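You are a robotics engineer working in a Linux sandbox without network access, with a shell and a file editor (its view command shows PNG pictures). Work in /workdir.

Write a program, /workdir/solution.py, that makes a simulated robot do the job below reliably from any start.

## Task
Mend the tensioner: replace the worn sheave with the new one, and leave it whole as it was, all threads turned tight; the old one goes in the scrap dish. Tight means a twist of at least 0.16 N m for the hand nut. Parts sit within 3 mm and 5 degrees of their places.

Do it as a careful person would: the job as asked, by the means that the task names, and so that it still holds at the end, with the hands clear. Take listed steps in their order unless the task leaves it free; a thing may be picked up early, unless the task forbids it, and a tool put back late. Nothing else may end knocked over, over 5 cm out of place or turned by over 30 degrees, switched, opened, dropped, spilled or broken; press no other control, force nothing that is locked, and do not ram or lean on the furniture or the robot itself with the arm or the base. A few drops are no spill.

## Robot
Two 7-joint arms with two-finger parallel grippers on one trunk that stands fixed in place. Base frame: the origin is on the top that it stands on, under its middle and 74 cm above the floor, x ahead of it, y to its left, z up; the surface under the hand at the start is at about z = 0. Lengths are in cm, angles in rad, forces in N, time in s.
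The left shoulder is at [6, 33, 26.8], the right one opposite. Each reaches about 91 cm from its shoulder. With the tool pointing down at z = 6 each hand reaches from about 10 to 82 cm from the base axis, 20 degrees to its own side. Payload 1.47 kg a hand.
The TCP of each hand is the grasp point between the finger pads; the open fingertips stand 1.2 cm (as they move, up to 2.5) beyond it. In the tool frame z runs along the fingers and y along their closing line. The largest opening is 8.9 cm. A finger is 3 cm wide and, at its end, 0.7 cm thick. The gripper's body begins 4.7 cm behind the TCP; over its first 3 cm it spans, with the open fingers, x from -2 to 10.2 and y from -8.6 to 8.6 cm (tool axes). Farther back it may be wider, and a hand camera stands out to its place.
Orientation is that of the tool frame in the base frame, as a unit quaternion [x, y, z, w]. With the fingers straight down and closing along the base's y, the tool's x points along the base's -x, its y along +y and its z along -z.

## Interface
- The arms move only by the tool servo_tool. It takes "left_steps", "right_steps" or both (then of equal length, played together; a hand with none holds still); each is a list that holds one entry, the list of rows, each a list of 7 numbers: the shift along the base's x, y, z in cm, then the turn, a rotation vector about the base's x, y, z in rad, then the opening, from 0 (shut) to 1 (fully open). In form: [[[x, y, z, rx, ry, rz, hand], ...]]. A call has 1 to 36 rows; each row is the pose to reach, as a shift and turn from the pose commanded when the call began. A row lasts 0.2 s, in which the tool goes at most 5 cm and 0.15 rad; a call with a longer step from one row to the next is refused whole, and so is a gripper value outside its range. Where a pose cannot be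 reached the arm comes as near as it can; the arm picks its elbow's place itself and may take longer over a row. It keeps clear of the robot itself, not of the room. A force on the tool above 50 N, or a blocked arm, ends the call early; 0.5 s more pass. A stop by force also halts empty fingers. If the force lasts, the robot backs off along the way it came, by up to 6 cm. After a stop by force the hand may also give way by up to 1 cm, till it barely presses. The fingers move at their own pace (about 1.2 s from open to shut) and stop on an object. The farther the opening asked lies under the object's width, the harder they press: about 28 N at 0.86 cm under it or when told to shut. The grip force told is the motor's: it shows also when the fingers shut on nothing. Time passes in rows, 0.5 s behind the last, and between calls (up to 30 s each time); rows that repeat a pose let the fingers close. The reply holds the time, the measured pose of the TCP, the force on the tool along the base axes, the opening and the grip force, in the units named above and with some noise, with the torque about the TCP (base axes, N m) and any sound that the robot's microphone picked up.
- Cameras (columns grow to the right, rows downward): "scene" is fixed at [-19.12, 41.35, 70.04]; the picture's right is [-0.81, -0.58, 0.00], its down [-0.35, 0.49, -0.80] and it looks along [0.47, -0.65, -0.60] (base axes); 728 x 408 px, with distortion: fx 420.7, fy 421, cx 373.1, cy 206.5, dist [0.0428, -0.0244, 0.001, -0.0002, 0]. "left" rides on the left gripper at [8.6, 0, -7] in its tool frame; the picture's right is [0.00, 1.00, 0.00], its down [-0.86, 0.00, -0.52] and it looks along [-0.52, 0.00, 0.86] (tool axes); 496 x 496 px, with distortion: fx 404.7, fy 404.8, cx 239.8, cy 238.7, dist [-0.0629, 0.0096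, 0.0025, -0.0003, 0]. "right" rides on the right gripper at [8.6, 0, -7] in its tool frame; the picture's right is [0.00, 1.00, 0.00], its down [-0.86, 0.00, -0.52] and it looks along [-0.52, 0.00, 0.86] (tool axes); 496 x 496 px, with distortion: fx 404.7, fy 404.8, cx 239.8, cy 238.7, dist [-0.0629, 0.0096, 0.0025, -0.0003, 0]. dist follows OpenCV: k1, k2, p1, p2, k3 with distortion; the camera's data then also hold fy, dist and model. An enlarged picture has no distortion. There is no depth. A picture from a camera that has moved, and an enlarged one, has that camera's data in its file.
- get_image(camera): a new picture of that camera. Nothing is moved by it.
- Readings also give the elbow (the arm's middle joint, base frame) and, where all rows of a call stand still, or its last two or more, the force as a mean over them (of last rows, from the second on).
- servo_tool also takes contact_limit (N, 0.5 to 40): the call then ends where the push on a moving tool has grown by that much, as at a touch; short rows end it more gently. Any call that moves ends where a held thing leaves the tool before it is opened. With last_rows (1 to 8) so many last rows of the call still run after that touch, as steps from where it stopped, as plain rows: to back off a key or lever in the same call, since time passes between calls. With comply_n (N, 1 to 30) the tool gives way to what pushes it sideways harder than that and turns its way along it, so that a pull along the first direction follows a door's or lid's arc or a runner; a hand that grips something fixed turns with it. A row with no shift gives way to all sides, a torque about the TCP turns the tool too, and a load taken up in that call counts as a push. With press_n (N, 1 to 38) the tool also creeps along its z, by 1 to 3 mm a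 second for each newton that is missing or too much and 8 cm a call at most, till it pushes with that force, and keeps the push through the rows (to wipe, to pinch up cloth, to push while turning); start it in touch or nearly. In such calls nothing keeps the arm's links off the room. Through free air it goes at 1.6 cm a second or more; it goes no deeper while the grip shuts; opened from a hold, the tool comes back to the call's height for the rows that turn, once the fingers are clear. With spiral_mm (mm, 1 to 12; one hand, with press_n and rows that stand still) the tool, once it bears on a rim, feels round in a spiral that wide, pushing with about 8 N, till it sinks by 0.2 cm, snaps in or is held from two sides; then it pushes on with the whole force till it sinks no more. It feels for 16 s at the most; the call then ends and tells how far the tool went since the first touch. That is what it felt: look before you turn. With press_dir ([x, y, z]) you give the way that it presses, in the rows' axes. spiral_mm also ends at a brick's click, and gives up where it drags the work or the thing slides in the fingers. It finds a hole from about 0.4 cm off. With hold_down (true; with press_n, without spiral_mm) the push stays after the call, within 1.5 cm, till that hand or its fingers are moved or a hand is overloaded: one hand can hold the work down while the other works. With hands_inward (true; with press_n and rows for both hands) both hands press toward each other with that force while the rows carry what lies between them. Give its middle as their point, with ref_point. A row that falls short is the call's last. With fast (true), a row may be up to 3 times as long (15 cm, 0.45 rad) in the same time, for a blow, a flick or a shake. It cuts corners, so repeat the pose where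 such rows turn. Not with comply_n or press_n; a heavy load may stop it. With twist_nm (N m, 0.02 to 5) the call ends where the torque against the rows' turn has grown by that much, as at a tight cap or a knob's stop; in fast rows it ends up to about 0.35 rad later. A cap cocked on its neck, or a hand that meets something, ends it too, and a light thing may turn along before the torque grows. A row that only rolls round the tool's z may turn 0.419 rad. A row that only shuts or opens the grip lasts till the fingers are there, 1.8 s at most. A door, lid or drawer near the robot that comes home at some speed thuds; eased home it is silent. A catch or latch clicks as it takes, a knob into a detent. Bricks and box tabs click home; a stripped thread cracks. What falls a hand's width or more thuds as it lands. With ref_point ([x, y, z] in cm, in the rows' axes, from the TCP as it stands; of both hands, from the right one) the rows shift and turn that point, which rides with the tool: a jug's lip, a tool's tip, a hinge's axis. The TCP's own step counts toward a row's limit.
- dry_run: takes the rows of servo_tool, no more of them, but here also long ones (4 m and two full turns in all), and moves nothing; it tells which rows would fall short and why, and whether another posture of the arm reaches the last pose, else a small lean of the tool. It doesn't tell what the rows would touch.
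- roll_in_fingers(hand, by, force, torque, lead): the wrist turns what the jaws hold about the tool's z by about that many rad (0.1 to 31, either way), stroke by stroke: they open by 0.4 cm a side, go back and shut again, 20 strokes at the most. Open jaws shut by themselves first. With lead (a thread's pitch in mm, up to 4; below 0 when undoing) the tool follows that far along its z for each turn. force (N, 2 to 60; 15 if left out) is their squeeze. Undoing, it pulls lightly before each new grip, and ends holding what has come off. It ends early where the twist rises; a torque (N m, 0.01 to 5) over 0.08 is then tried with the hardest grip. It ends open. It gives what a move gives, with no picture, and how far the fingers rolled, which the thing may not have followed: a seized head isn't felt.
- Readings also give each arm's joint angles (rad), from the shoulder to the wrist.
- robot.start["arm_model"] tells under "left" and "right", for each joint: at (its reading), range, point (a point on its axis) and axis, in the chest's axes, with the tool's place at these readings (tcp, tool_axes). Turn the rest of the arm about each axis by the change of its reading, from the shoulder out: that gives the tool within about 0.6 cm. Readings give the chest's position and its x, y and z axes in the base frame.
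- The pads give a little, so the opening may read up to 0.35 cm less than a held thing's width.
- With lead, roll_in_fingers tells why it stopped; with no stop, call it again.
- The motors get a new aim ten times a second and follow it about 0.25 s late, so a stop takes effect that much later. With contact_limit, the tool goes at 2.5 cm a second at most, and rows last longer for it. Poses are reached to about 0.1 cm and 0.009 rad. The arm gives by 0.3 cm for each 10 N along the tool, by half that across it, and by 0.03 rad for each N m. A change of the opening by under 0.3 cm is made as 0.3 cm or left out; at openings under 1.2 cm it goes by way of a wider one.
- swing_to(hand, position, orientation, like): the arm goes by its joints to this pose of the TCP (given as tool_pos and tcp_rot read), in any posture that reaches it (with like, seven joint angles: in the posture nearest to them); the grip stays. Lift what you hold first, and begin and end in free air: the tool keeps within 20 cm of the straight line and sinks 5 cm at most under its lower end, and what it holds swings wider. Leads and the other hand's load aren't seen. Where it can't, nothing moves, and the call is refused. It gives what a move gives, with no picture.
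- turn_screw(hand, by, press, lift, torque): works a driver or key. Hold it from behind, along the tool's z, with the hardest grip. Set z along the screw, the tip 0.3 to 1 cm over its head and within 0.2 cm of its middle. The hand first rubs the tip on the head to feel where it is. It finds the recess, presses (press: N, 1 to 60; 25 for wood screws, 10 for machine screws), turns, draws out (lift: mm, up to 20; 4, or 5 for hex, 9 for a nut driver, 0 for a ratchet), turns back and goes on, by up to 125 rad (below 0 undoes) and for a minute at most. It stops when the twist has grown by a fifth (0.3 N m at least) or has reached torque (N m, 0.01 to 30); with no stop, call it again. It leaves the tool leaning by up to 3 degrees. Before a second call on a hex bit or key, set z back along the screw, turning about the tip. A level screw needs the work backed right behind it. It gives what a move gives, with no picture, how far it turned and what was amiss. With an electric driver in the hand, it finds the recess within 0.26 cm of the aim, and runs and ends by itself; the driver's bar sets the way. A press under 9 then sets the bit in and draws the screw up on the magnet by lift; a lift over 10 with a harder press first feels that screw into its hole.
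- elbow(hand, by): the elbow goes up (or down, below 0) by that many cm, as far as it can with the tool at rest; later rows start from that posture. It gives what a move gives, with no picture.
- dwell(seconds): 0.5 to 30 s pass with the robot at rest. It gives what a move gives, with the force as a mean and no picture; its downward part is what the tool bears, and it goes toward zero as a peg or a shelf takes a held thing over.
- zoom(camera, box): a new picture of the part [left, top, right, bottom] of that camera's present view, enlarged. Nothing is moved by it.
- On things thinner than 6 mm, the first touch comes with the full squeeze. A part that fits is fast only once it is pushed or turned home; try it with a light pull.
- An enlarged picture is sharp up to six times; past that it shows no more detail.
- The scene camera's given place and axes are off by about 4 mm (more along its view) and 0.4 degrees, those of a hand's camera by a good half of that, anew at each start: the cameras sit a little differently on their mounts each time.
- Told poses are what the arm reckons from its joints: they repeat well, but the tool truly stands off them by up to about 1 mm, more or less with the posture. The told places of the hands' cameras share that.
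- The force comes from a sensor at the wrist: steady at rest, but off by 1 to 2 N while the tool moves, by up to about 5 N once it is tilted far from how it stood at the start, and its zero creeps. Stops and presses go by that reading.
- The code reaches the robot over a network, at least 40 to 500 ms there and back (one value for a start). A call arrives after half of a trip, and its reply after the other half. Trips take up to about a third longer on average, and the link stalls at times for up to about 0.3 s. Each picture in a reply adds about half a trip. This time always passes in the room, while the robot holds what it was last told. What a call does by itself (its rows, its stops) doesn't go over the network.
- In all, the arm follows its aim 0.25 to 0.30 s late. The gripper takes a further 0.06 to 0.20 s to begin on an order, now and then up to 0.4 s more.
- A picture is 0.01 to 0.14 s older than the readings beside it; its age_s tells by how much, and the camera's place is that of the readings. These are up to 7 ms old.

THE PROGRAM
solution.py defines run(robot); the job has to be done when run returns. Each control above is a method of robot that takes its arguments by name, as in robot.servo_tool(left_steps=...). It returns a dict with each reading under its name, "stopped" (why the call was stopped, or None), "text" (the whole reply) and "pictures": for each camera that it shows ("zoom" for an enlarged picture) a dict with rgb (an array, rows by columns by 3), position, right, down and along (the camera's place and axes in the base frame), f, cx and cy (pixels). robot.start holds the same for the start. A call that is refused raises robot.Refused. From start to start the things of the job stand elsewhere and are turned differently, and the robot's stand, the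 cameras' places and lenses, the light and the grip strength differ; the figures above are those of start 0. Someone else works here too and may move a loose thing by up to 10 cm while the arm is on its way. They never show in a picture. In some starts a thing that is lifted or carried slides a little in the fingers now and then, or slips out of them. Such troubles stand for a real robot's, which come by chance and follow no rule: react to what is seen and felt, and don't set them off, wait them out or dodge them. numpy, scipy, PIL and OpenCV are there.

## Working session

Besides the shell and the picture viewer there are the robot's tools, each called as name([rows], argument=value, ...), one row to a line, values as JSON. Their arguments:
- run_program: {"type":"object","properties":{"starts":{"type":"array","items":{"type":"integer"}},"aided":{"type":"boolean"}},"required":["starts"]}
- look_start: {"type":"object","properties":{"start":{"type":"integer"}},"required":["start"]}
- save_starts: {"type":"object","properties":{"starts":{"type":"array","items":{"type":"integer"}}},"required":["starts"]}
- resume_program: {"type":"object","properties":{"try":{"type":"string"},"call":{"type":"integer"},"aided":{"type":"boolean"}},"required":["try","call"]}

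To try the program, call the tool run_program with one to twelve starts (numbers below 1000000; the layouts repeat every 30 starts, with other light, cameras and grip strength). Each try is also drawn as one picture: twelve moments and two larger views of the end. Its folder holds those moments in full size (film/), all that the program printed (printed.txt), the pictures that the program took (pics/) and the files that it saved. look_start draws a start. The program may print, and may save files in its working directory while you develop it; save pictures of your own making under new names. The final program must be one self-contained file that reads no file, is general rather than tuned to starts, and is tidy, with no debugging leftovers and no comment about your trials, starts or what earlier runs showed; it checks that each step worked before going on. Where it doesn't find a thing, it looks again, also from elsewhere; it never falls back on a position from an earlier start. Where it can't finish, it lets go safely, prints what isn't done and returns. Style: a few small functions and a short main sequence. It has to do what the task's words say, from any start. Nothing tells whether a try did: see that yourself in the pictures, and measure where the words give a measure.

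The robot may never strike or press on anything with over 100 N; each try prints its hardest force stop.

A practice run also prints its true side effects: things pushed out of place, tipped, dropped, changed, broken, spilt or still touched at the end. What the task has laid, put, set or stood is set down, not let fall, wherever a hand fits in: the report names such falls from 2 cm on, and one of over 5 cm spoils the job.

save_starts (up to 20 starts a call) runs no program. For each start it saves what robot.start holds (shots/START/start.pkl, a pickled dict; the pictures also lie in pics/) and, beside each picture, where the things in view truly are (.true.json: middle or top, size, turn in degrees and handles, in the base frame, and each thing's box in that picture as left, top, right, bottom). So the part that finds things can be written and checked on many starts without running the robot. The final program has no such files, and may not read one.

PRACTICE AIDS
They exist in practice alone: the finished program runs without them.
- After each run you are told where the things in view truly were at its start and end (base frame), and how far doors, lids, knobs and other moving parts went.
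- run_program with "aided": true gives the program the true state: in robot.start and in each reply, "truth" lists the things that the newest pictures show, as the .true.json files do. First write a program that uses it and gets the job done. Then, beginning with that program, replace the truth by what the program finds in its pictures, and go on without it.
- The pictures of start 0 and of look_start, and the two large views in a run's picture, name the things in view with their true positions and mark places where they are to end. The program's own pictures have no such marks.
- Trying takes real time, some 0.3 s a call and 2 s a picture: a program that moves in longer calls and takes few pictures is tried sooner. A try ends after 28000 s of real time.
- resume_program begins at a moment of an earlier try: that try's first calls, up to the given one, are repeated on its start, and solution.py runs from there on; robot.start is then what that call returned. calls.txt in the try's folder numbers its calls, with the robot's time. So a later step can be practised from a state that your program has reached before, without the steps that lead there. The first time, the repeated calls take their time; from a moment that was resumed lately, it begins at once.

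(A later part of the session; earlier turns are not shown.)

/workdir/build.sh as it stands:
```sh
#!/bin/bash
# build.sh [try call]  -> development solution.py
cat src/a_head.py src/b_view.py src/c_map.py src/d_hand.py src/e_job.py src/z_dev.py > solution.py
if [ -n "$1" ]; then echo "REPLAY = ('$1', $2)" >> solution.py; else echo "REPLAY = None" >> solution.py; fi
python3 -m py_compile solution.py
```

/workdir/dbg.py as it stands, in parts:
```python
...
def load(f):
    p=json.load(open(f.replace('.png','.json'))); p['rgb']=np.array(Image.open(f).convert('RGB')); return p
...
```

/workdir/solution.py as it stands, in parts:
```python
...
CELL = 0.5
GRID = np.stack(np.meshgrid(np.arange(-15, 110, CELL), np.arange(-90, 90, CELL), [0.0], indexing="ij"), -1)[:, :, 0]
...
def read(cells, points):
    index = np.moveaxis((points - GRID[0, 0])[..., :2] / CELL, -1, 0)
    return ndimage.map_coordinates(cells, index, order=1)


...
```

View /workdir/runs/036_start23/film.png

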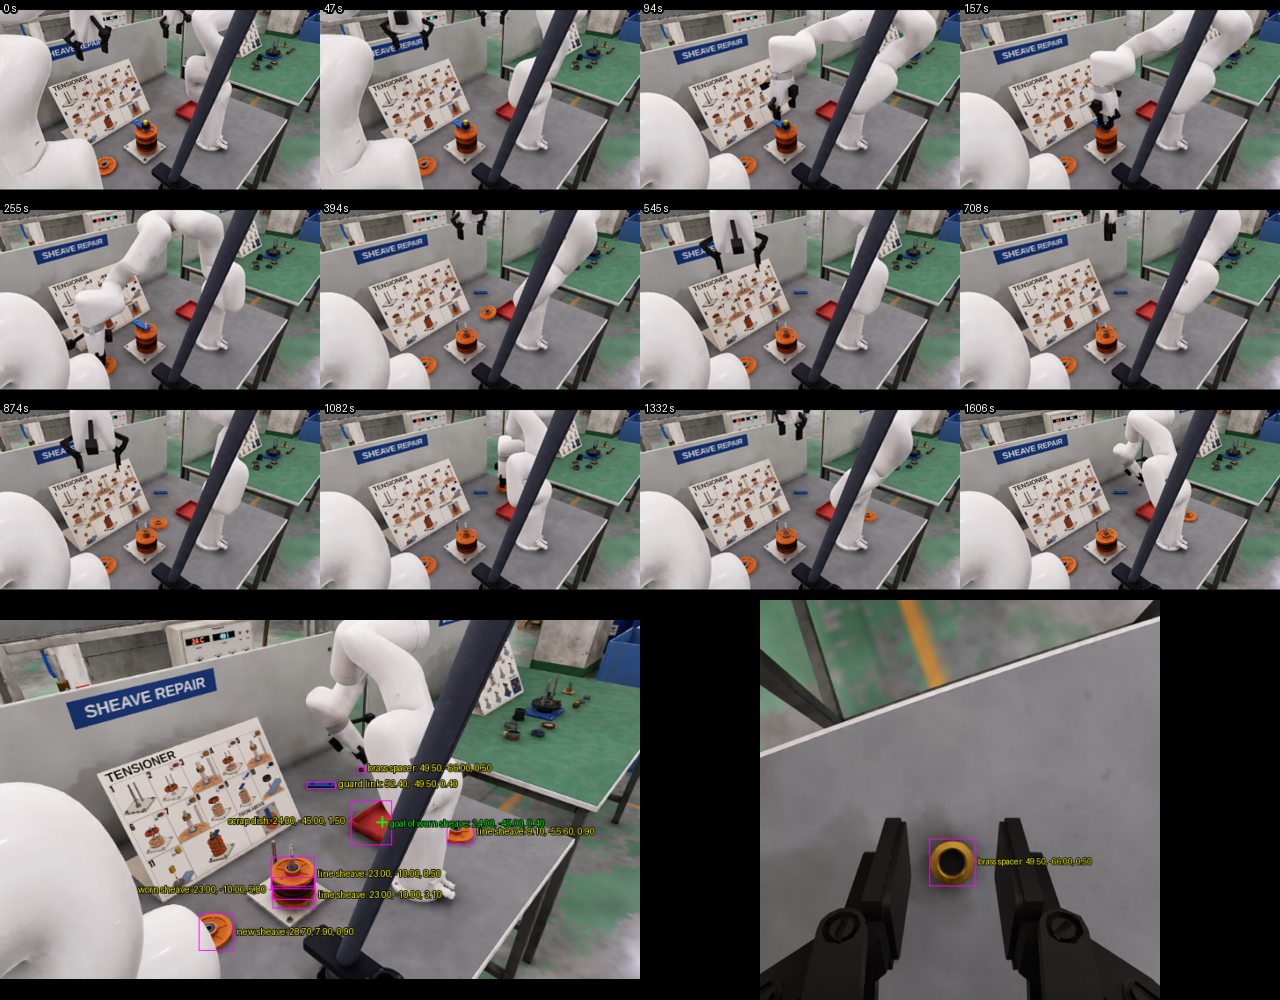

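```bash
cd /workdir; cat sim.py; cat tp.py; ls runs | tail -60 | tr '\n' ' '
```

```text
# kinematic dry run of the whole job with an IK model of the arms and a stubbed camera
import sys,types,pickle,copy,io
import ik
from ik import ARMS,logm
exec(open('solution.py').read())
SHUT={0.4:1.6,2.2:3.4,1.6:2.8,1.0:2.2,2.5:3.4}
class Refused(Exception): pass
DEV=[2]
class Sim:
    Refused=Refused
    def __init__(s,seed=0):
        rng=np.random.default_rng(seed)
        s.q={k:np.array(ik.st['arm_model'][k]['at']) for k in ARMS}; s.w={k:8.9 for k in ARMS}; s.start=s.reply(); s.tr=[]; s.short=0; s.swings=0; s.devs=[]; s.elbows=0; s.hands={}; s.rows=0
    def reply(s,stopped=None,text=''):
        r={'stopped':stopped,'heard':'snap','text':text}
        for k,a in ARMS.items():
            p,R,*_=a.fk(s.q[k]); r.update({k+'_tool_pos':p,k+'_tcp_rot':Rotation.from_matrix(R).as_quat(),k+'_gripper_width':s.w[k],k+'_joint angles':s.q[k].copy(),k+'_contact_force':np.zeros(3),k+'_wrist_torque':np.zeros(3)})
        return r
    def servo_tool(s,contact_limit=None,**k):
        side='left' if 'left_steps' in k else 'right'; rows=np.array(k[side+'_steps'][0]); a=ARMS[side]; stopped=None
        if np.linalg.norm(np.diff(np.vstack([np.zeros(7),rows])[:,:3],axis=0),axis=1).max()>5: raise Refused('long row')
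        o=round(rows[-1,6]*8.9,2); s.w[side]=SHUT.get(o,o); s.rows+=len(rows)
        if contact_limit in(3,6) and s.hands[side].load and rows[-1,2]<-0.8 and len(rows)<36: rows[:,2]=np.maximum(rows[:,2],rows[-1,2]+0.7); stopped='force'
        q=s.q[side]; p0,R0,*_=a.fk(q)
        if contact_limit and len(rows)>6: rows=rows[np.unique(np.r_[np.arange(3,len(rows),4),len(rows)-1])]
        for r in rows:
            p,R=p0+r[:3],Rotation.from_rotvec(r[3:6]).as_matrix()@R0
            q=a.step(q,p,R,its=4); p1,R1,pts,_=a.fk(q)
            if np.linalg.norm(p1-p)>0.3: q=a.step(q,p,R,its=12); p1,R1,pts,_=a.fk(q)
            s.tr.append((side,q,pts,p1,R1,s.hands[side].load if s.hands else None))
            if np.linalg.norm(p1-p)>0.5 or np.linalg.norm(logm(R@R1.T))>0.03: s.short+=1; LOG('SHORT',side,q,p); s.q[side]=q; return s.reply(None,'out of reach')
        s.q[side]=q
        return s.reply(stopped)
    def swing_to(s,hand,position,orientation,like):
        a=ARMS[hand]; like=np.array(like); s.swings+=1; p,R=np.array(position),Rotation.from_quat(orientation).as_matrix()
        q=a.step(like,p,R,its=30) if abs(like-s.q[hand]).max()>1 else s.q[hand]
        for _ in range(12):
            p0,R0,pts,axs=a.fk(q); n=np.linalg.svd(np.vstack([np.cross(axs,(p0-pts)/100).T,0.3*axs.T]))[2][-1]
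            q=a.step(np.clip(q+n*np.clip(0.7*n@(like-q),-.3,.3),*a.rng.T),p,R,its=3)
        q=a.step(q,p,R,its=6)
        P=np.array([a.fk(s.q[hand]+f*(q-s.q[hand]))[0] for f in np.linspace(0,1,9)])
        dev=np.linalg.norm(P-p,axis=1).max(); sink=p[2]-P[:,2].min(); ld=s.hands[hand].load if s.hands else None
        s.devs.append((dev,sink,bool(ld)))
        if dev>DEV[0] and (p[2]<32 or sink>4): BAD.append(f'     SWING {hand} {ld.kind.name if ld else "-"} at {p.round()} dev {dev:.1f} sink {sink:.1f} {s.q[hand].round(1)} -> {q.round(1)}')
        LOG('SWING',hand,s.q[hand],q,dev,sink); s.q[hand]=q
        return s.reply()
    def elbow(s,hand,by):
        a=ARMS[hand]; q=s.q[hand]; p,R,pts,axs=a.fk(q); s.elbows+=1
        for _ in range(60):
            p0,R0,pts,axs=a.fk(q); J=np.vstack([np.cross(axs,(p0-pts)/100).T,0.3*axs.T]); n=np.linalg.svd(J)[2][-1]
            c=[a.step(np.clip(q+sg*0.1*n,*a.rng.T),p,R) for sg in(-1,1)]; z=[a.fk(x)[2][3,2] for x in c]
            if max(z)<pts[3,2]+0.25: break
            q=c[int(np.argmax(z))]
        LOG('ELBOW',hand,s.q[hand],q); s.q[hand]=q
        return s.reply()
    def roll_in_fingers(s,hand,by,**k):
        s.w[hand]=3.4 if by<0 else 4.2
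        return s.reply('torque')
class FakeView:
    excess=np.zeros(3); axes=np.eye(3); rgb=np.ones((4,4,3),np.float32); shown=np.ones((4,4),bool)
    def measure(s,kind,place,yaw,reach): s.z=place[2]; return np.r_[place,wrap(yaw)*(kind is LINK)]
    def round_about(s,image,place,radius):
        return np.ones((48,2)) if image.shape[2]==2 else np.full((48,3),0.9 if abs(place[2]-5.8)<.1 else 1.6)
Hand.look=lambda s,box=None: FakeView()
lie_of_cap=lambda view,place:(place,UP)
def seek(hand,bench,part): part.lost=False
import os; exec(os.environ.get('X',''))
B=pickle.load(open('tmp/benches.pkl','rb'))
_travel=Hand.travel; BAD=[]
def travel(s,bench,point,turn,tilt,**k):
    R=s.robot; i=len(R.tr); a=(s.point.round(),round(s.turn(),1),s.tilt,R.q[s.side].round(1)); ld=s.load.kind.name if s.load else '-'; sh=R.short
    try: _travel(s,bench,point,turn,tilt,**k)
    finally:
        if len(R.tr)>i:
            Q=np.array([t[1] for t in R.tr[i:]]); P=np.array([t[2] for t in R.tr[i:]])
            fore=P[:,3][:,None]+np.linspace(0,1,5)[:,None]*(P[:,4]-P[:,3])[:,None]
            tall=np.maximum(read(bench.to_tall,fore),fore[...,2]-27); tall[span(fore-P[:,:1])<22]=99
            pole=np.hypot(fore[...,0]-2,fore[...,1]).min()
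            why=[f'{n}={v:.1f}' for n,v,b in(('elbow',P[:,3,2].min(),P[:,3,2].min()<30),('tall',tall.min(),tall.min()<6),('pole',pole,pole<8.5),('jmax',abs(Q[:,[0,2,4,6]]).max(),abs(Q[:,[0,2,4,6]]).max()>2.95),('j5',abs(Q[:,4]).max(),abs(Q[:,4]).max()>2.2),('short',R.short-sh,R.short>sh)) if b]
            if why: BAD.append(f'     {s.side[0]} {ld:6s} {a[0]} {a[1]} {a[2]} -> {point.round()} {turn:.1f} {tilt} q {a[3]} -> {Q[-1].round(1)} '+' '.join(why))
Hand.travel=travel
def job(n,seed=0,verbose=False):
    BAD.clear(); _DEV['f']=sys.stdout if verbose else open('/dev/null','w')
    b=Bench.__new__(Bench); b.__dict__.update(copy.deepcopy(B[n])); R=Sim(seed); rng=np.random.default_rng(seed)
    if seed:
        ok=PLACES[(read(b.room,PLACES)>6)&(span(PLACES-b.spare)<12)]; b.spare=ok[rng.integers(len(ok))]; b.axle=b.axle+np.r_[rng.normal(0,.3,2),0]
    hands=[Hand(R,'left'),Hand(R,'right')]; hands[0].other,hands[1].other=hands[::-1]; R.hands={h.side:h for h in hands}
    for h in hands: h.swing(at_height(h.point,LOOKOUT),0.0)
    out=io.StringIO(); so=sys.stdout; res='ok'
    if not verbose: sys.stdout=out
    try: mend(hands,b)
    except (Stuck,Retry,Refused) as e: res='FAIL '+str(e)
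    sys.stdout=so
    Q=np.array([t[1] for t in R.tr]); P=np.array([t[2] for t in R.tr])
    fore=P[:,3][:,None]+np.linspace(0,1,5)[:,None]*(P[:,4]-P[:,3])[:,None]
    tall=np.maximum(read(b.to_tall,fore),fore[...,2]-27); tall[span(fore-P[:,:1])<22]=99
    pole=np.hypot(fore[...,0]-2,fore[...,1])
    low=np.array([t[3][2] for t in R.tr if t[5] is not None])
    flipped=np.mean(abs(Q[:,4])>2.0)
    return dict(n=n,res=res,worker=max(hands,key=lambda h:abs(h.usual_turn)).side[0],turn=round(sum(h.usual_turn for h in hands),2),retry=out.getvalue().count('Trying'),short=R.short,swings=R.swings,elbows=sum(d[2] for d in R.devs),flips=sum(d[0]>1.5 for d in R.devs),dev=max([0.]+[d[0] for d in R.devs]),j1=abs(Q[:,0]).max(),j3=abs(Q[:,2]).max(),j5=abs(Q[:,4]).max(),j6=Q[:,5].min(),j7=abs(Q[:,6]).max(),flip=flipped,elbow=P[:,3,2].min(),tall=tall.min(),pole=pole.min(),high=int((low>23).sum()),rows=R.rows,bad=len(BAD),more=''.join('\n'+x for x in BAD[:int(os.environ.get('N',0))]))
def show(r): print(' '.join(f'{k} {v:.2f}' if isinstance(v,float) and k not in('elbow','tall','pole') else f'{k} {v:.0f}' if isinstance(v,float) else f'{v}' if k in('n','res','worker','more') else f'{k} {v}' for k,v in r.items()),flush=True)
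if __name__=='__main__':
    a=sys.argv[1:]
    if a and a[0]=='v': show(job(int(a[1]),int(a[2]) if a[2:] else 0,True))
    else:
        from multiprocessing import Pool
        with Pool(2) as p:
            rs=p.starmap(job,[(n,int(a[0]) if a else 0) for n in B if not a[1:] or str(n) in a[1:]])
            for r in rs:
                if r['bad'] or r['res']!='ok' or os.environ.get('ALL'): show(r)
            print('TOTAL',{k:sum(r[k] for r in rs) for k in('retry','short','swings','elbows','flips','high','rows','bad')},'fail',sum(r['res']!='ok' for r in rs),'right',[r['n'] for r in rs if r['worker']=='r'])
import pickle, cv2, numpy as np
from PIL import Image
def tape(run):
    return pickle.load(open(f'runs/{run}/tape.pkl','rb'))
def pic(t,n,key='zoom'):
    p=dict(t[n]['pictures'][key]); p['rgb']=cv2.imdecode(p['rgb'],1); return p
024_start23 024_start24 024_start8 025_start26 025_start27 025_start28 025_start29 026_start30 026_start33 026_start35 026_start36 026_start42 026_start48 027_start0 027_start14 027_start2 027_start21 027_start5 027_start7 028_start60 028_start62 028_start63 028_start72 028_start78 028_start80 029_start20 030_start102 030_start104 030_start108 030_start110 030_start90 030_start99 031_start1 031_start10 031_start13 031_start19 031_start23 031_start3 031_start5 031_start8 032_start1 032_start20 032_start5 032_start8 033_start1 033_start20 033_start5 033_start8 034_start1 035_start1 036_start1 036_start10 036_start13 036_start16 036_start19 036_start20 036_start23 036_start3 036_start5 036_start8 
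```

```bash
cd /workdir; ./build.sh; cat > w1.py <<'E'
import pickle
exec(open('solution.py').read())
B=pickle.load(open('tmp/benches.pkl','rb'))
ims=[]
for n in sorted(B):
    b=B[n]; free=b['room']>0.6
    P=GRID[free]
    print(n,'axle',b['axle'][:2],'free x',P[:,0].min(),P[:,0].max(),'y',P[:,1].min(),P[:,1].max())
    im=np.dstack([free*160+(b['to_tall']>0)*60]*3).astype(np.uint8)[::-1,::-1].copy()
    cv2.putText(im,str(n),(5,20),0,.7,(255,255,0),2)
    for x in (70,): im[im.shape[0]-int((x+15)/CELL),:]=(255,0,0)
    ims.append(cv2.resize(im,None,fx=.7,fy=.7))
Image.fromarray(np.vstack([np.hstack(ims[i:i+5]) for i in range(0,30,5)])).save('tmp/frees.png')
E
python3 w1.py
```

```text
0 axle [ 28. -15.] free x -8.5 73.0 y -78.5 48.5
1 axle [ 28. -15.] free x -13.5 72.5 y -78.5 49.0
2 axle [ 28. -25.] free x -9.0 72.5 y -88.5 38.5
3 axle [ 37.5 -19. ] free x -13.5 108.0 y -88.5 56.0
5 axle [55.  2.] free x -8.5 108.0 y -42.5 39.0
6 axle [ 23.  -10.5] free x -13.5 68.5 y -77.0 54.0
7 axle [ 28. -20.] free x -13.5 73.0 y -87.5 44.0
8 axle [ 23. -15.] free x -13.5 68.0 y -78.5 48.0
9 axle [55.  2.] free x -9.0 108.0 y -43.0 70.0
10 axle [ 28.  -19.5] free x -9.0 73.0 y -84.0 44.5
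11 axle [23. -5.] free x -13.5 68.0 y -74.0 59.5
12 axle [ 23. -25.] free x -13.5 67.5 y -88.5 38.5
13 axle [ 28. -10.] free x -8.0 72.0 y -73.5 56.0
14 axle [23.  -5.5] free x -13.5 68.5 y -82.5 59.5
15 axle [55.  2.] free x -9.0 108.0 y -43.0 39.0
16 axle [ 28. -10.] free x -9.0 73.5 y -87.0 56.5
17 axle [ 28. -15.] free x -9.0 73.0 y -79.0 49.5
18 axle [ 23.  -20.5] free x -13.5 67.5 y -83.5 43.0
19 axle [55.  2.] free x -8.5 108.0 y -43.0 38.5
20 axle [23. -5.] free x -13.5 68.5 y -72.5 59.0
21 axle [23. -5.] free x -13.5 68.0 y -78.5 59.0
22 axle [55.  2.] free x -9.0 108.0 y -43.0 88.0
23 axle [ 23. -10.] free x -13.5 68.0 y -73.0 53.5
24 axle [ 23. -10.] free x -13.5 67.5 y -73.5 53.5
25 axle [55.  2.] free x -9.5 108.0 y -43.0 39.5
26 axle [ 28. -15.] free x -9.0 72.5 y -78.5 49.0
27 axle [ 28. -15.] free x -13.5 73.0 y -88.5 49.0
28 axle [ 23. -10.] free x -13.5 67.5 y -74.0 53.5
29 axle [ 23. -25.] free x -13.5 67.5 y -88.5 38.5Traceback (most recent call last):
  File "/workdir/w1.py", line 13, in <module>
    Image.fromarray(np.vstack([np.hstack(ims[i:i+5]) for i in range(0,30,5)])).save('tmp/frees.png')
                    ~~~~~~~~~^^^^^^^^^^^^^^^^^^^^^^^^^^^^^^^^^^^^^^^^^^^^^^^^
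    return _nx.concatenate(arrs, 0, dtype=dtype, casting=casting)
           ~~~~~~~~~~~~~~~^^^^^^^^^^^^^^^^^^^^^^^^^^^^^^^^^^^^^^^
ValueError: all the input array dimensions except for the concatenation axis must match exactly, but along dimension 1, the array at index 0 has size 1260 and the array at index 5 has size 1008
```

View /workdir/tmp/frees.png

```text
The path /workdir/tmp/frees.png does not exist. Please provide a valid path.
```

```bash
cd /workdir; sed -i 's/^Image.fromarray/ims+=[ims[0]*0]*(30-len(ims))\nImage.fromarray/' w1.py; python3 w1.py >/dev/null; ls runs | grep -E "start(4|34|64|94)$"
```

```text
003_start4
020_start4
```

View /workdir/tmp/frees.png

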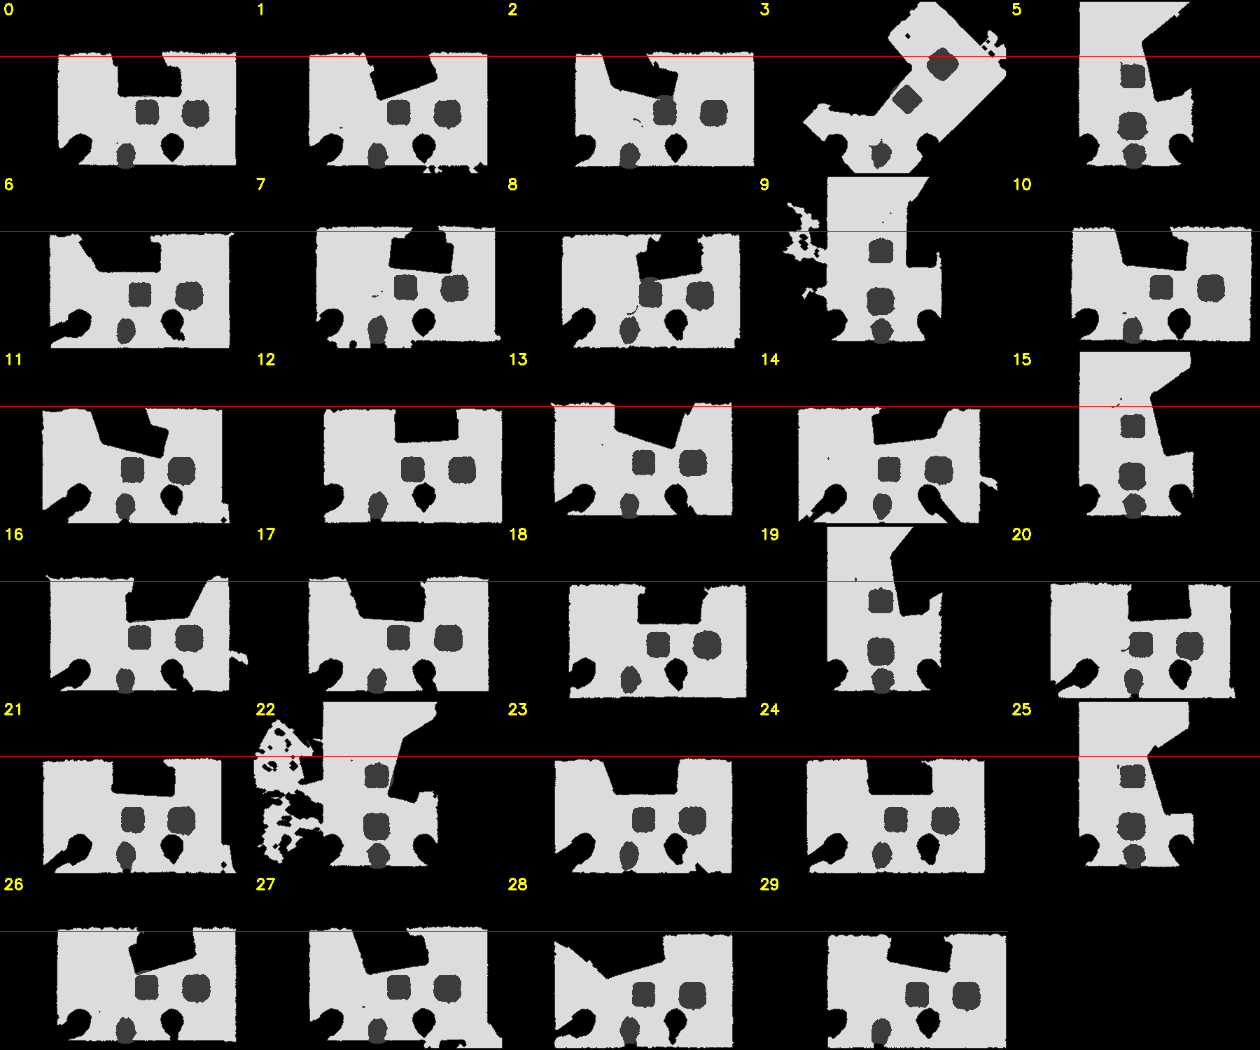

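```bash
cd /workdir; grep -v "stops so far: [0-9], the hardest at [0-9]* N$" runs/036_start10/log.txt > tmp/l10.txt; grep -n "passed its limit\|blocked" tmp/l10.txt | cut -c1-250; for n in $(grep -n "passed its limit" tmp/l10.txt | cut -d: -f1); do echo ----; sed -n "$((n-14)),$((n+4))p" tmp/l10.txt | cut -c1-240; done
```

```text
203:[746]   >> stops so far: 1, the hardest at 50 N | stopped in row 25 (right hand): the force on the tool passed its limit at 50 N (the readings are from after the stop); the commanded pose is now the measured one
228:[845]   >> stops so far: 2, the hardest at 50 N | stopped in row 25 (right hand): the force on the tool passed its limit at 50 N (the readings are from after the stop); the commanded pose is now the measured one
----
[694 1074s 2569r] rim grip [ 37.34 -15.82   0.  ] -0.43 0.45 -2.12
[694 1074s 2569r] travel right [ 37.34 -15.82   3.  ] -0.43 0.45 [20 20 18] [ 0.16 -0.17  0.25  2.76 -1.8   0.16  2.1 ]
[696 1082s 2580r] RETRY the right hand fell short [ 37.37 -15.78   6.98]
[697 1084s 2582r] travel right [36.  -3.  42.5] 0.0 0.0 [18 18 18 23 28 33 38 42] [ 0.46 -0.35  0.01  2.91 -0.83  0.23  1.18]
[735 1129s 2658r] find sheave 0.0 [ 39.5 -15.5   0. ] 0.44
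[735 1129s 2658r] suits right [ 39.5 -15.5   0. ] -0.75 -0.82
[735 1129s 2658r] approach [-6.49 -2.2  -0.45 -5.92 -2.2   0.   -4.31  0.6   0.62 -5.14  0.8   0.9 ]
[735 1129s 2658r] travel right [ 39.5 -15.5   9.5] 0.6 0.62 [42 40 38 36 34 31 31 32 31 32 31 29 29 29 29 29] [ 0.79 -0.1  -0.01  1.5  -0.    1.74 -0.01]
[742 1148s 2684r] measure sheave [ 40.36 -15.68   0.58   0.  ] 0.6 off [ 0.86 -0.18  0.58]
[742 1148s 2684r] measure sheave [ 40.36 -15.68   0.58   0.  ] 0.6 off [ 0.86 -0.18 -0.42]
[742 1148s 2684r] measure sheave [ 40.36 -15.72   0.31   0.  ] 0.92 off [ 0.86 -0.22  0.31]
[742 1148s 2684r] measure sheave [ 40.36 -15.72   0.31   0.  ] 0.92 off [ 0.86 -0.22 -0.69]
[742 1148s 2684r] rim grip [ 37.46 -15.91   0.  ] -0.43 0.45 -2.01
[742 1148s 2684r] travel right [ 37.46 -15.91   3.  ] -0.43 0.45 [29 29 29 29 29 29 29 29 29 29 29 29 18 18] [ 1.56 -0.51 -1.29  2.92  0.32 -0.06 -1.2 ]
[746]   >> stops so far: 1, the hardest at 50 N | stopped in row 25 (right hand): the force on the tool passed its limit at 50 N (the readings are from after the stop); the commanded pose is now the measured one
[746 1160s 2702r] RETRY the right hand fell short [ 37.49 -15.9    6.96]
[747 1162s 2704r] travel right [36.  -3.  42.5] 0.0 0.0 [18 18 18 23 28 33 38 42] [ 0.07 -0.4   0.55  2.95 -0.14  0.15  0.69]
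[785 1207s 2781r] find sheave 0.0 [ 39.5 -15.5   0. ] 0.45
[785 1207s 2781r] suits right [ 39.5 -15.5   0. ] -0.75 -0.82
----
[793 1226s 2809r] rim grip [ 37.39 -15.83   0.  ] -0.43 0.45 -2.1
[793 1226s 2809r] travel right [ 37.39 -15.83   3.  ] -0.43 0.45 [29 29 29 29 29 29 18 18] [ 0.49  0.02  0.26  2.59 -1.02  0.74  2.32]
[796 1238s 2825r] RETRY the right hand fell short [ 37.39 -15.84   6.93]
[797 1239s 2827r] travel right [36.  -3.  42.5] 0.0 0.0 [18 18 18 23 28 33 38 42] [ 0.54 -0.34 -0.07  2.89 -0.88  0.26  1.21]
[835 1284s 2902r] find sheave 0.0 [ 39.5 -15.5   0. ] 0.44
[835 1284s 2902r] suits right [ 39.5 -15.5   0. ] -0.75 -0.82
[835 1284s 2902r] approach [-3.27  1.6  -0.45 -3.75 -0.8   0.   -1.06 -1.2   0.62 -1.11 -1.6   0.9 ]
[835 1284s 2902r] travel right [ 39.5 -15.5   9.5] -1.2 0.62 [42 40 37 35 32 31 32 32 31 30 29 29 29 29] [ 0.82 -0.1  -0.03  1.5  -0.01  1.74  0.  ]
[842 1302s 2934r] measure sheave [ 40.29 -15.64   0.28   0.  ] 0.67 off [ 0.79 -0.14  0.28]
[842 1302s 2934r] measure sheave [ 40.29 -15.63   0.28   0.  ] 0.67 off [ 0.79 -0.13 -0.72]
[842 1302s 2934r] measure sheave [ 40.29 -15.63   0.22   0.  ] 0.88 off [ 0.79 -0.13  0.22]
[842 1302s 2934r] measure sheave [ 40.29 -15.63   0.22   0.  ] 0.88 off [ 0.79 -0.13 -0.78]
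[842 1302s 2934r] rim grip [ 37.39 -15.83   0.  ] -0.43 0.45 -2.1
[842 1302s 2934r] travel right [ 37.39 -15.83   3.  ] -0.43 0.45 [29 29 29 29 29 29 18 18] [ 0.52  0.02  0.23  2.59 -1.02  0.75  2.32]
[845]   >> stops so far: 2, the hardest at 50 N | stopped in row 25 (right hand): the force on the tool passed its limit at 50 N (the readings are from after the stop); the commanded pose is now the measured one
[845 1313s 2952r] RETRY the right hand fell short [ 37.4  -15.87   6.89]
[846 1314s 2954r] travel right [36.  -3.  42.5] 0.0 0.0 [18 18 18 23 28 33 38 42] [ 0.57 -0.34 -0.11  2.89 -0.88  0.27  1.21]
[884 1360s 3038r] find sheave 0.0 [ 39.5 -15.5   0. ] 0.44
[884 1360s 3038r] suits right [ 39.5 -15.5   0. ] -0.75 -0.82
```

```bash
cd /workdir; grep -E "INJECT|TRUTH|RETRY|rim|DONE|STUCK|approach|suits" runs/036_start10/log.txt | cut -c1-200 | tail -70
```

```text
[109 143s 312r] DONE cap
[171 278s 654r] DONE nut
[189 313s 783r] DONE link
[200 338s 894r] INJECT sheave at 8.32 outward z 9.29 top 10.3
   TRUTH line sheave [30.7, -12.4, 3.7] tilt 43 yaw -93.0 dist 8.0
[204 344s 915r] RETRY the sheave slipped out of the fingers [31.85 -9.36 10.45]
[248 397s 1088r] suits right [ 30.5 -13.    0. ] -0.45 -0.45
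[248 397s 1088r] approach [-2.67  0.6  -0.45 -2.69 -2.    0.   -0.5  -1.8   0.62 -1.09 -1.8   0.9 ]
[260 418s 1174r] RETRY the fingers missed the sheave [ 30.48 -12.98  10.02]
[302 469s 1272r] suits right [ 31. -13.   0.] -0.45 -0.45
[302 469s 1272r] approach [-2.67  0.6  -0.45 -2.98  0.2   0.   -2.5  -1.2   0.62 -2.28 -1.2   0.9 ]
[314 492s 1342r] RETRY the fingers missed the sheave [ 30.99 -13.06   9.95]
[355 544s 1464r] suits right [ 30.5 -13.    0. ] -0.45 -0.45
[355 544s 1464r] approach [-2.67  0.6  -0.45 -2.98  0.2   0.   -4.8  -0.6   0.62 -5.32 -0.6   0.9 ]
[365 565s 1503r] RETRY the fingers missed the sheave [ 30.47 -13.     7.68]
[404 612s 1571r] suits right [ 31. -12.   0.] -0.45 -0.45
[404 612s 1571r] approach [-5.49  0.   -0.45 -2.86  0.    0.   -4.44 -0.6   0.62 -4.4  -0.6   0.9 ]
[413 633s 1610r] RETRY the fingers missed the sheave [ 31.02 -11.94   6.25]
[451 680s 1686r] suits right [ 31.5 -11.5   0. ] -0.45 -0.45
[451 680s 1686r] approach [-6.14 -0.6  -0.45 -3.13 -0.6   0.   -4.08 -0.6   0.62 -4.15 -0.6   0.9 ]
[461 703s 1750r] RETRY the fingers missed the sheave [ 31.45 -11.48   5.29]
[500 750s 1873r] suits right [ 31.  -10.5   0. ] -0.45 -0.45
[500 750s 1873r] approach [-2.65  0.6  -0.45 -1.92 -1.6   0.   -0.5  -1.8   0.62 -1.09 -1.8   0.9 ]
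[532 824s 2061r] DONE sheave
[532 824s 2061r] suits right [ 43.58 -63.     0.  ] 4.11 -208.62
[539 840s 2095r] INJECT sheave at 9.5 inward z 19.3 top 10.3
   TRUTH line sheave [40.2, -15.8, 1.1] tilt 179 yaw -173.0 dist 12.8
[543 845s 2105r] RETRY the sheave slipped out of the fingers [ 34.51 -23.55  20.36]
[587 899s 2217r] suits right [ 40.  -15.5   0. ] -1.0 -1.05
[587 899s 2217r] approach [-3.39  1.8  -0.45 -3.87 -0.6   0.   -1.43 -1.    0.62 -1.11 -1.6   0.9 ]
[596 923s 2262r] rim grip [ 37.42 -15.83   0.  ] -0.43 0.45 -2.09
[600 936s 2287r] RETRY the right hand fell short [ 37.38 -15.86   6.97]
[640 984s 2392r] suits right [ 39.5 -15.5   0. ] -0.75 -0.82
[640 984s 2392r] approach [-3.51  2.   -0.45 -3.75 -0.8   0.   -1.63 -1.    0.62 -3.04 -1.    0.9 ]
[647 1003s 2431r] rim grip [ 37.4  -15.79   0.  ] -0.43 0.45 -2.13
[650 1014s 2450r] RETRY the right hand fell short [ 37.35 -15.78   6.89]
[689 1060s 2548r] suits right [ 39.5 -15.5   0. ] -0.75 -0.82
[689 1060s 2548r] approach [-6.49 -2.2  -0.45 -3.99 -0.4   0.   -3.08 -0.4   0.62 -5.14  0.8   0.9 ]
[694 1074s 2569r] rim grip [ 37.34 -15.82   0.  ] -0.43 0.45 -2.12
[696 1082s 2580r] RETRY the right hand fell short [ 37.37 -15.78   6.98]
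[735 1129s 2658r] suits right [ 39.5 -15.5   0. ] -0.75 -0.82
[735 1129s 2658r] approach [-6.49 -2.2  -0.45 -5.92 -2.2   0.   -4.31  0.6   0.62 -5.14  0.8   0.9 ]
[742 1148s 2684r] rim grip [ 37.46 -15.91   0.  ] -0.43 0.45 -2.01
[746 1160s 2702r] RETRY the right hand fell short [ 37.49 -15.9    6.96]
[785 1207s 2781r] suits right [ 39.5 -15.5   0. ] -0.75 -0.82
[785 1207s 2781r] approach [-3.27  1.6  -0.45 -3.75 -0.8   0.   -1.06 -1.2   0.62 -1.11 -1.6   0.9 ]
[793 1226s 2809r] rim grip [ 37.39 -15.83   0.  ] -0.43 0.45 -2.1
[796 1238s 2825r] RETRY the right hand fell short [ 37.39 -15.84   6.93]
[835 1284s 2902r] suits right [ 39.5 -15.5   0. ] -0.75 -0.82
[835 1284s 2902r] approach [-3.27  1.6  -0.45 -3.75 -0.8   0.   -1.06 -1.2   0.62 -1.11 -1.6   0.9 ]
[842 1302s 2934r] rim grip [ 37.39 -15.83   0.  ] -0.43 0.45 -2.1
[845 1313s 2952r] RETRY the right hand fell short [ 37.4  -15.87   6.89]
[884 1360s 3038r] suits right [ 39.5 -15.5   0. ] -0.75 -0.82
[884 1360s 3038r] approach [-3.27  1.6  -0.45 -3.75 -0.8   0.   -1.06 -1.2   0.62 -1.11 -1.6   0.9 ]
[891 1379s 3068r] rim grip [ 37.4  -15.82   0.  ] -0.43 0.45 -2.11
[894 1390s 3083r] RETRY the right hand fell short [ 37.39 -15.83   6.91]
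[934 1438s 3155r] suits right [ 39.5 -15.5   0. ] -0.75 -0.82
[934 1438s 3155r] approach [-3.27  1.6  -0.45 -3.75 -0.8   0.   -1.06 -1.2   0.62 -1.11 -1.6   0.9 ]
[941 1456s 3183r] rim grip [ 37.39 -15.8    0.  ] -0.43 0.45 -2.12
[944 1467s 3200r] RETRY the right hand fell short [ 37.42 -15.76   6.9 ]
[983 1514s 3278r] suits right [ 39.5 -15.5   0. ] -0.75 -0.82
[983 1514s 3278r] approach [-3.27  1.6  -0.45 -3.75 -0.8   0.   -1.06 -1.2   0.62 -1.11 -1.6   0.9 ]
[990 1532s 3308r] rim grip [ 37.37 -15.8    0.  ] -0.43 0.45 -2.12
[993 1543s 3325r] RETRY the right hand fell short [ 37.46 -15.77   6.92]
[993 1543s 3325r] STUCK the sheave can't be brought to its place
   TRUTH line sheave [40.2, -15.8, 1.1] tilt 179 yaw -173.0 dist 12.8
```

```bash
cd /workdir; for d in runs/0{1,2,3}*; do if [ -f $d/log.txt ] && ! grep -q "INJECT\|_INJ" $d/log.txt $d/solution.py 2>/dev/null; then c=$(grep -c "" $d/log.txt); grep -H "RETRY" $d/log.txt | sed 's/runs\///; s/\/log.txt:/ /' | cut -c1-140; fi; done | tail -100; for d in runs/0{1,2,3}*; do if [ -f $d/log.txt ] && ! grep -q "INJECT\|_INJ" $d/log.txt $d/solution.py 2>/dev/null; then echo $d; fi; done | wc -l
```

```text
021_start0 [110 219s 657r] RETRY the left hand fell short [ 14.24 -13.78  22.31]
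021_start0 [112 222s 664r] RETRY the left hand fell short [ 14.22 -13.77  22.77]
021_start0 [114 224s 672r] RETRY the left hand fell short [ 14.18 -13.74  23.16]
021_start0 [116 226s 679r] RETRY the left hand fell short [ 14.18 -13.76  23.43]
021_start0 [118 228s 686r] RETRY the left hand fell short [ 14.17 -13.69  23.71]
021_start0 [120 231s 692r] RETRY the left hand fell short [ 14.11 -13.65  23.95]
021_start0 [122 233s 699r] RETRY the left hand fell short [ 14.13 -13.68  24.05]
021_start5 [150 335s 940r] RETRY the spacer slipped out of the fingers [ 22.49 -16.54   7.04]
021_start5 [256 582s 1689r] RETRY the spacer has slid in the fingers [55.08  2.06 16.76]
021_start5 [270 610s 1773r] RETRY the spacer has slid in the fingers [55.12  2.04 16.69]
021_start5 [284 638s 1868r] RETRY the spacer has slid in the fingers [55.16  2.09 16.8 ]
021_start5 [298 666s 1986r] RETRY the spacer has slid in the fingers [55.1   2.04 16.77]
021_start5 [312 694s 2096r] RETRY the spacer has slid in the fingers [55.04  2.04 16.63]
021_start5 [326 722s 2203r] RETRY the spacer has slid in the fingers [55.09  2.04 16.78]
021_start5 [372 839s 2748r] RETRY the spacer has slid in the fingers [55.04  1.93 16.65]
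021_start5 [386 867s 2880r] RETRY the spacer has slid in the fingers [55.12  1.98 16.65]
021_start5 [400 894s 3023r] RETRY the spacer has slid in the fingers [55.13  2.03 16.79]
021_start5 [414 923s 3158r] RETRY the spacer has slid in the fingers [55.14  1.97 16.83]
021_start5 [428 951s 3289r] RETRY the spacer has slid in the fingers [55.16  2.02 16.73]
021_start5 [442 979s 3419r] RETRY the spacer has slid in the fingers [55.09  1.99 16.8 ]
021_start5 [456 1006s 3553r] RETRY the spacer has slid in the fingers [55.11  2.02 16.78]
026_start30 [138 290s 844r] RETRY there is nothing to lay it on [15.09 -8.83  3.42]
026_start33 [204 460s 1365r] RETRY the sheave slipped out of the fingers [ 37.47 -19.05  17.71]
026_start35 [203 463s 1392r] RETRY the sheave isn't where it was [62.09 15.01  4.27]
026_start36 [200 462s 1245r] RETRY the sheave isn't where it was [ 28.39 -24.05   4.21]
026_start42 [122 269s 775r] RETRY the link slipped out of the fingers [18.06  3.03  0.82]
026_start42 [167 371s 971r] RETRY the sheave slipped out of the fingers [51.01  0.06 10.81]
026_start42 [235 536s 1458r] RETRY the spacer slipped out of the fingers [ 23.   -24.94  11.5 ]
026_start42 [345 820s 2371r] RETRY the link slipped out of the fingers [37.46  1.7  13.27]
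028_start60 [181 446s 1602r] RETRY the left hand fell short [ 10.98 -61.55  42.53]
028_start60 [183 448s 1607r] RETRY the left hand fell short [ 10.95 -61.54  43.55]
028_start60 [185 451s 1614r] RETRY the left hand fell short [ 10.97 -61.58  44.46]
028_start60 [187 453s 1620r] RETRY the left hand fell short [ 10.93 -61.55  45.51]
028_start60 [189 456s 1626r] RETRY the left hand fell short [ 10.94 -61.57  46.53]
028_start60 [191 458s 1632r] RETRY the left hand fell short [ 10.95 -61.56  47.5 ]
028_start60 [193 461s 1638r] RETRY the left hand fell short [ 10.96 -61.57  48.53]
028_start60 [195 463s 1645r] RETRY the left hand fell short [ 10.92 -61.52  49.5 ]
028_start60 [197 466s 1651r] RETRY the left hand fell short [ 10.94 -61.53  50.52]
028_start60 [199 468s 1657r] RETRY the left hand fell short [ 10.95 -61.54  51.54]
028_start63 [129 266s 966r] RETRY the sheave slipped out of the fingers [ 42.82 -22.72  17.89]
028_start63 [154 315s 1118r] RETRY the right hand fell short [ 41.6  -24.11   7.31]
028_start63 [177 365s 1290r] RETRY the right hand fell short [ 41.62 -23.57   5.24]
028_start63 [200 412s 1449r] RETRY the right hand fell short [ 42.59 -24.01   8.18]
028_start63 [223 460s 1603r] RETRY the right hand fell short [ 42.15 -24.03   7.15]
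028_start63 [246 506s 1752r] RETRY the right hand fell short [ 42.68 -23.97   7.59]
028_start63 [269 552s 1905r] RETRY the right hand fell short [ 42.1  -24.1    7.21]
028_start63 [292 600s 2054r] RETRY the right hand fell short [ 42.54 -23.98   7.14]
028_start63 [315 648s 2202r] RETRY the right hand fell short [ 42.13 -24.09   7.23]
028_start63 [338 695s 2331r] RETRY the right hand fell short [ 42.58 -24.06   7.06]
028_start72 [183 419s 1492r] RETRY the sheave isn't where it was [ 36.97 -11.89   4.23]
028_start78 [102 218s 753r] RETRY the nut slipped out of the fingers [21.9  -1.67  3.58]
028_start78 [237 559s 1957r] RETRY the spacer slipped out of the fingers [41.73  2.99  8.64]
028_start78 [294 695s 2385r] RETRY the spacer isn't where it was [28.48 12.01  3.28]
028_start78 [331 777s 2546r] RETRY the left hand fell short [ 35.   -32.92  42.58]
028_start78 [333 779s 2550r] RETRY the left hand fell short [ 35.01 -32.94  43.57]
028_start78 [335 781s 2553r] RETRY the left hand fell short [ 34.97 -32.94  44.52]
028_start78 [337 783s 2557r] RETRY the left hand fell short [ 34.98 -32.93  45.58]
028_start78 [339 786s 2561r] RETRY the left hand fell short [ 35.05 -32.97  46.59]
028_start78 [341 788s 2565r] RETRY the left hand fell short [ 34.98 -32.96  47.58]
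028_start78 [343 790s 2569r] RETRY the left hand fell short [ 34.97 -32.94  48.54]
028_start78 [345 792s 2572r] RETRY the left hand fell short [ 34.97 -32.95  49.57]
028_start78 [347 794s 2576r] RETRY the left hand fell short [ 34.96 -32.97  50.55]
030_start102 [184 296s 805r] RETRY the link slipped out of the fingers [27.01  5.98  0.79]
030_start102 [371 683s 1884r] RETRY the sheave slipped out of the fingers [  5.94 -69.63   4.41]
030_start102 [470 856s 2280r] RETRY the sheave slipped out of the fingers [ 28.77 -10.57   4.53]
030_start102 [526 938s 2444r] RETRY the fingers missed the sheave [30.   -3.97  2.94]
030_start104 [336 653s 1742r] RETRY the fingers missed the sheave [ 34.28 -56.88   4.08]
030_start104 [427 813s 2057r] RETRY the sheave slipped out of the fingers [32.95  4.43  8.99]
030_start110 [293 635s 1680r] RETRY the spacer isn't where it was [ 23.97 -59.95   3.34]
030_start90 [455 947s 2757r] RETRY the cap isn't where it was [25.53 -0.04  3.5 ]
032_start8 [101 126s 255r] RETRY the sheave slipped out of the fingers [25.21 24.61  4.38]
033_start5 [112 171s 403r] RETRY the fingers missed the sheave [50.99 15.02  4.06]
033_start5 [250 421s 1000r] RETRY the sheave slipped out of the fingers [57.29 26.31  4.44]
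033_start5 [320 544s 1313r] RETRY the sheave slipped out of the fingers [46.01  1.84  7.34]
033_start5 [449 746s 1728r] RETRY the left hand fell short [48.91  0.53  9.89]
033_start8 [100 124s 300r] RETRY the sheave slipped out of the fingers [19.74 21.54  4.41]
59
```

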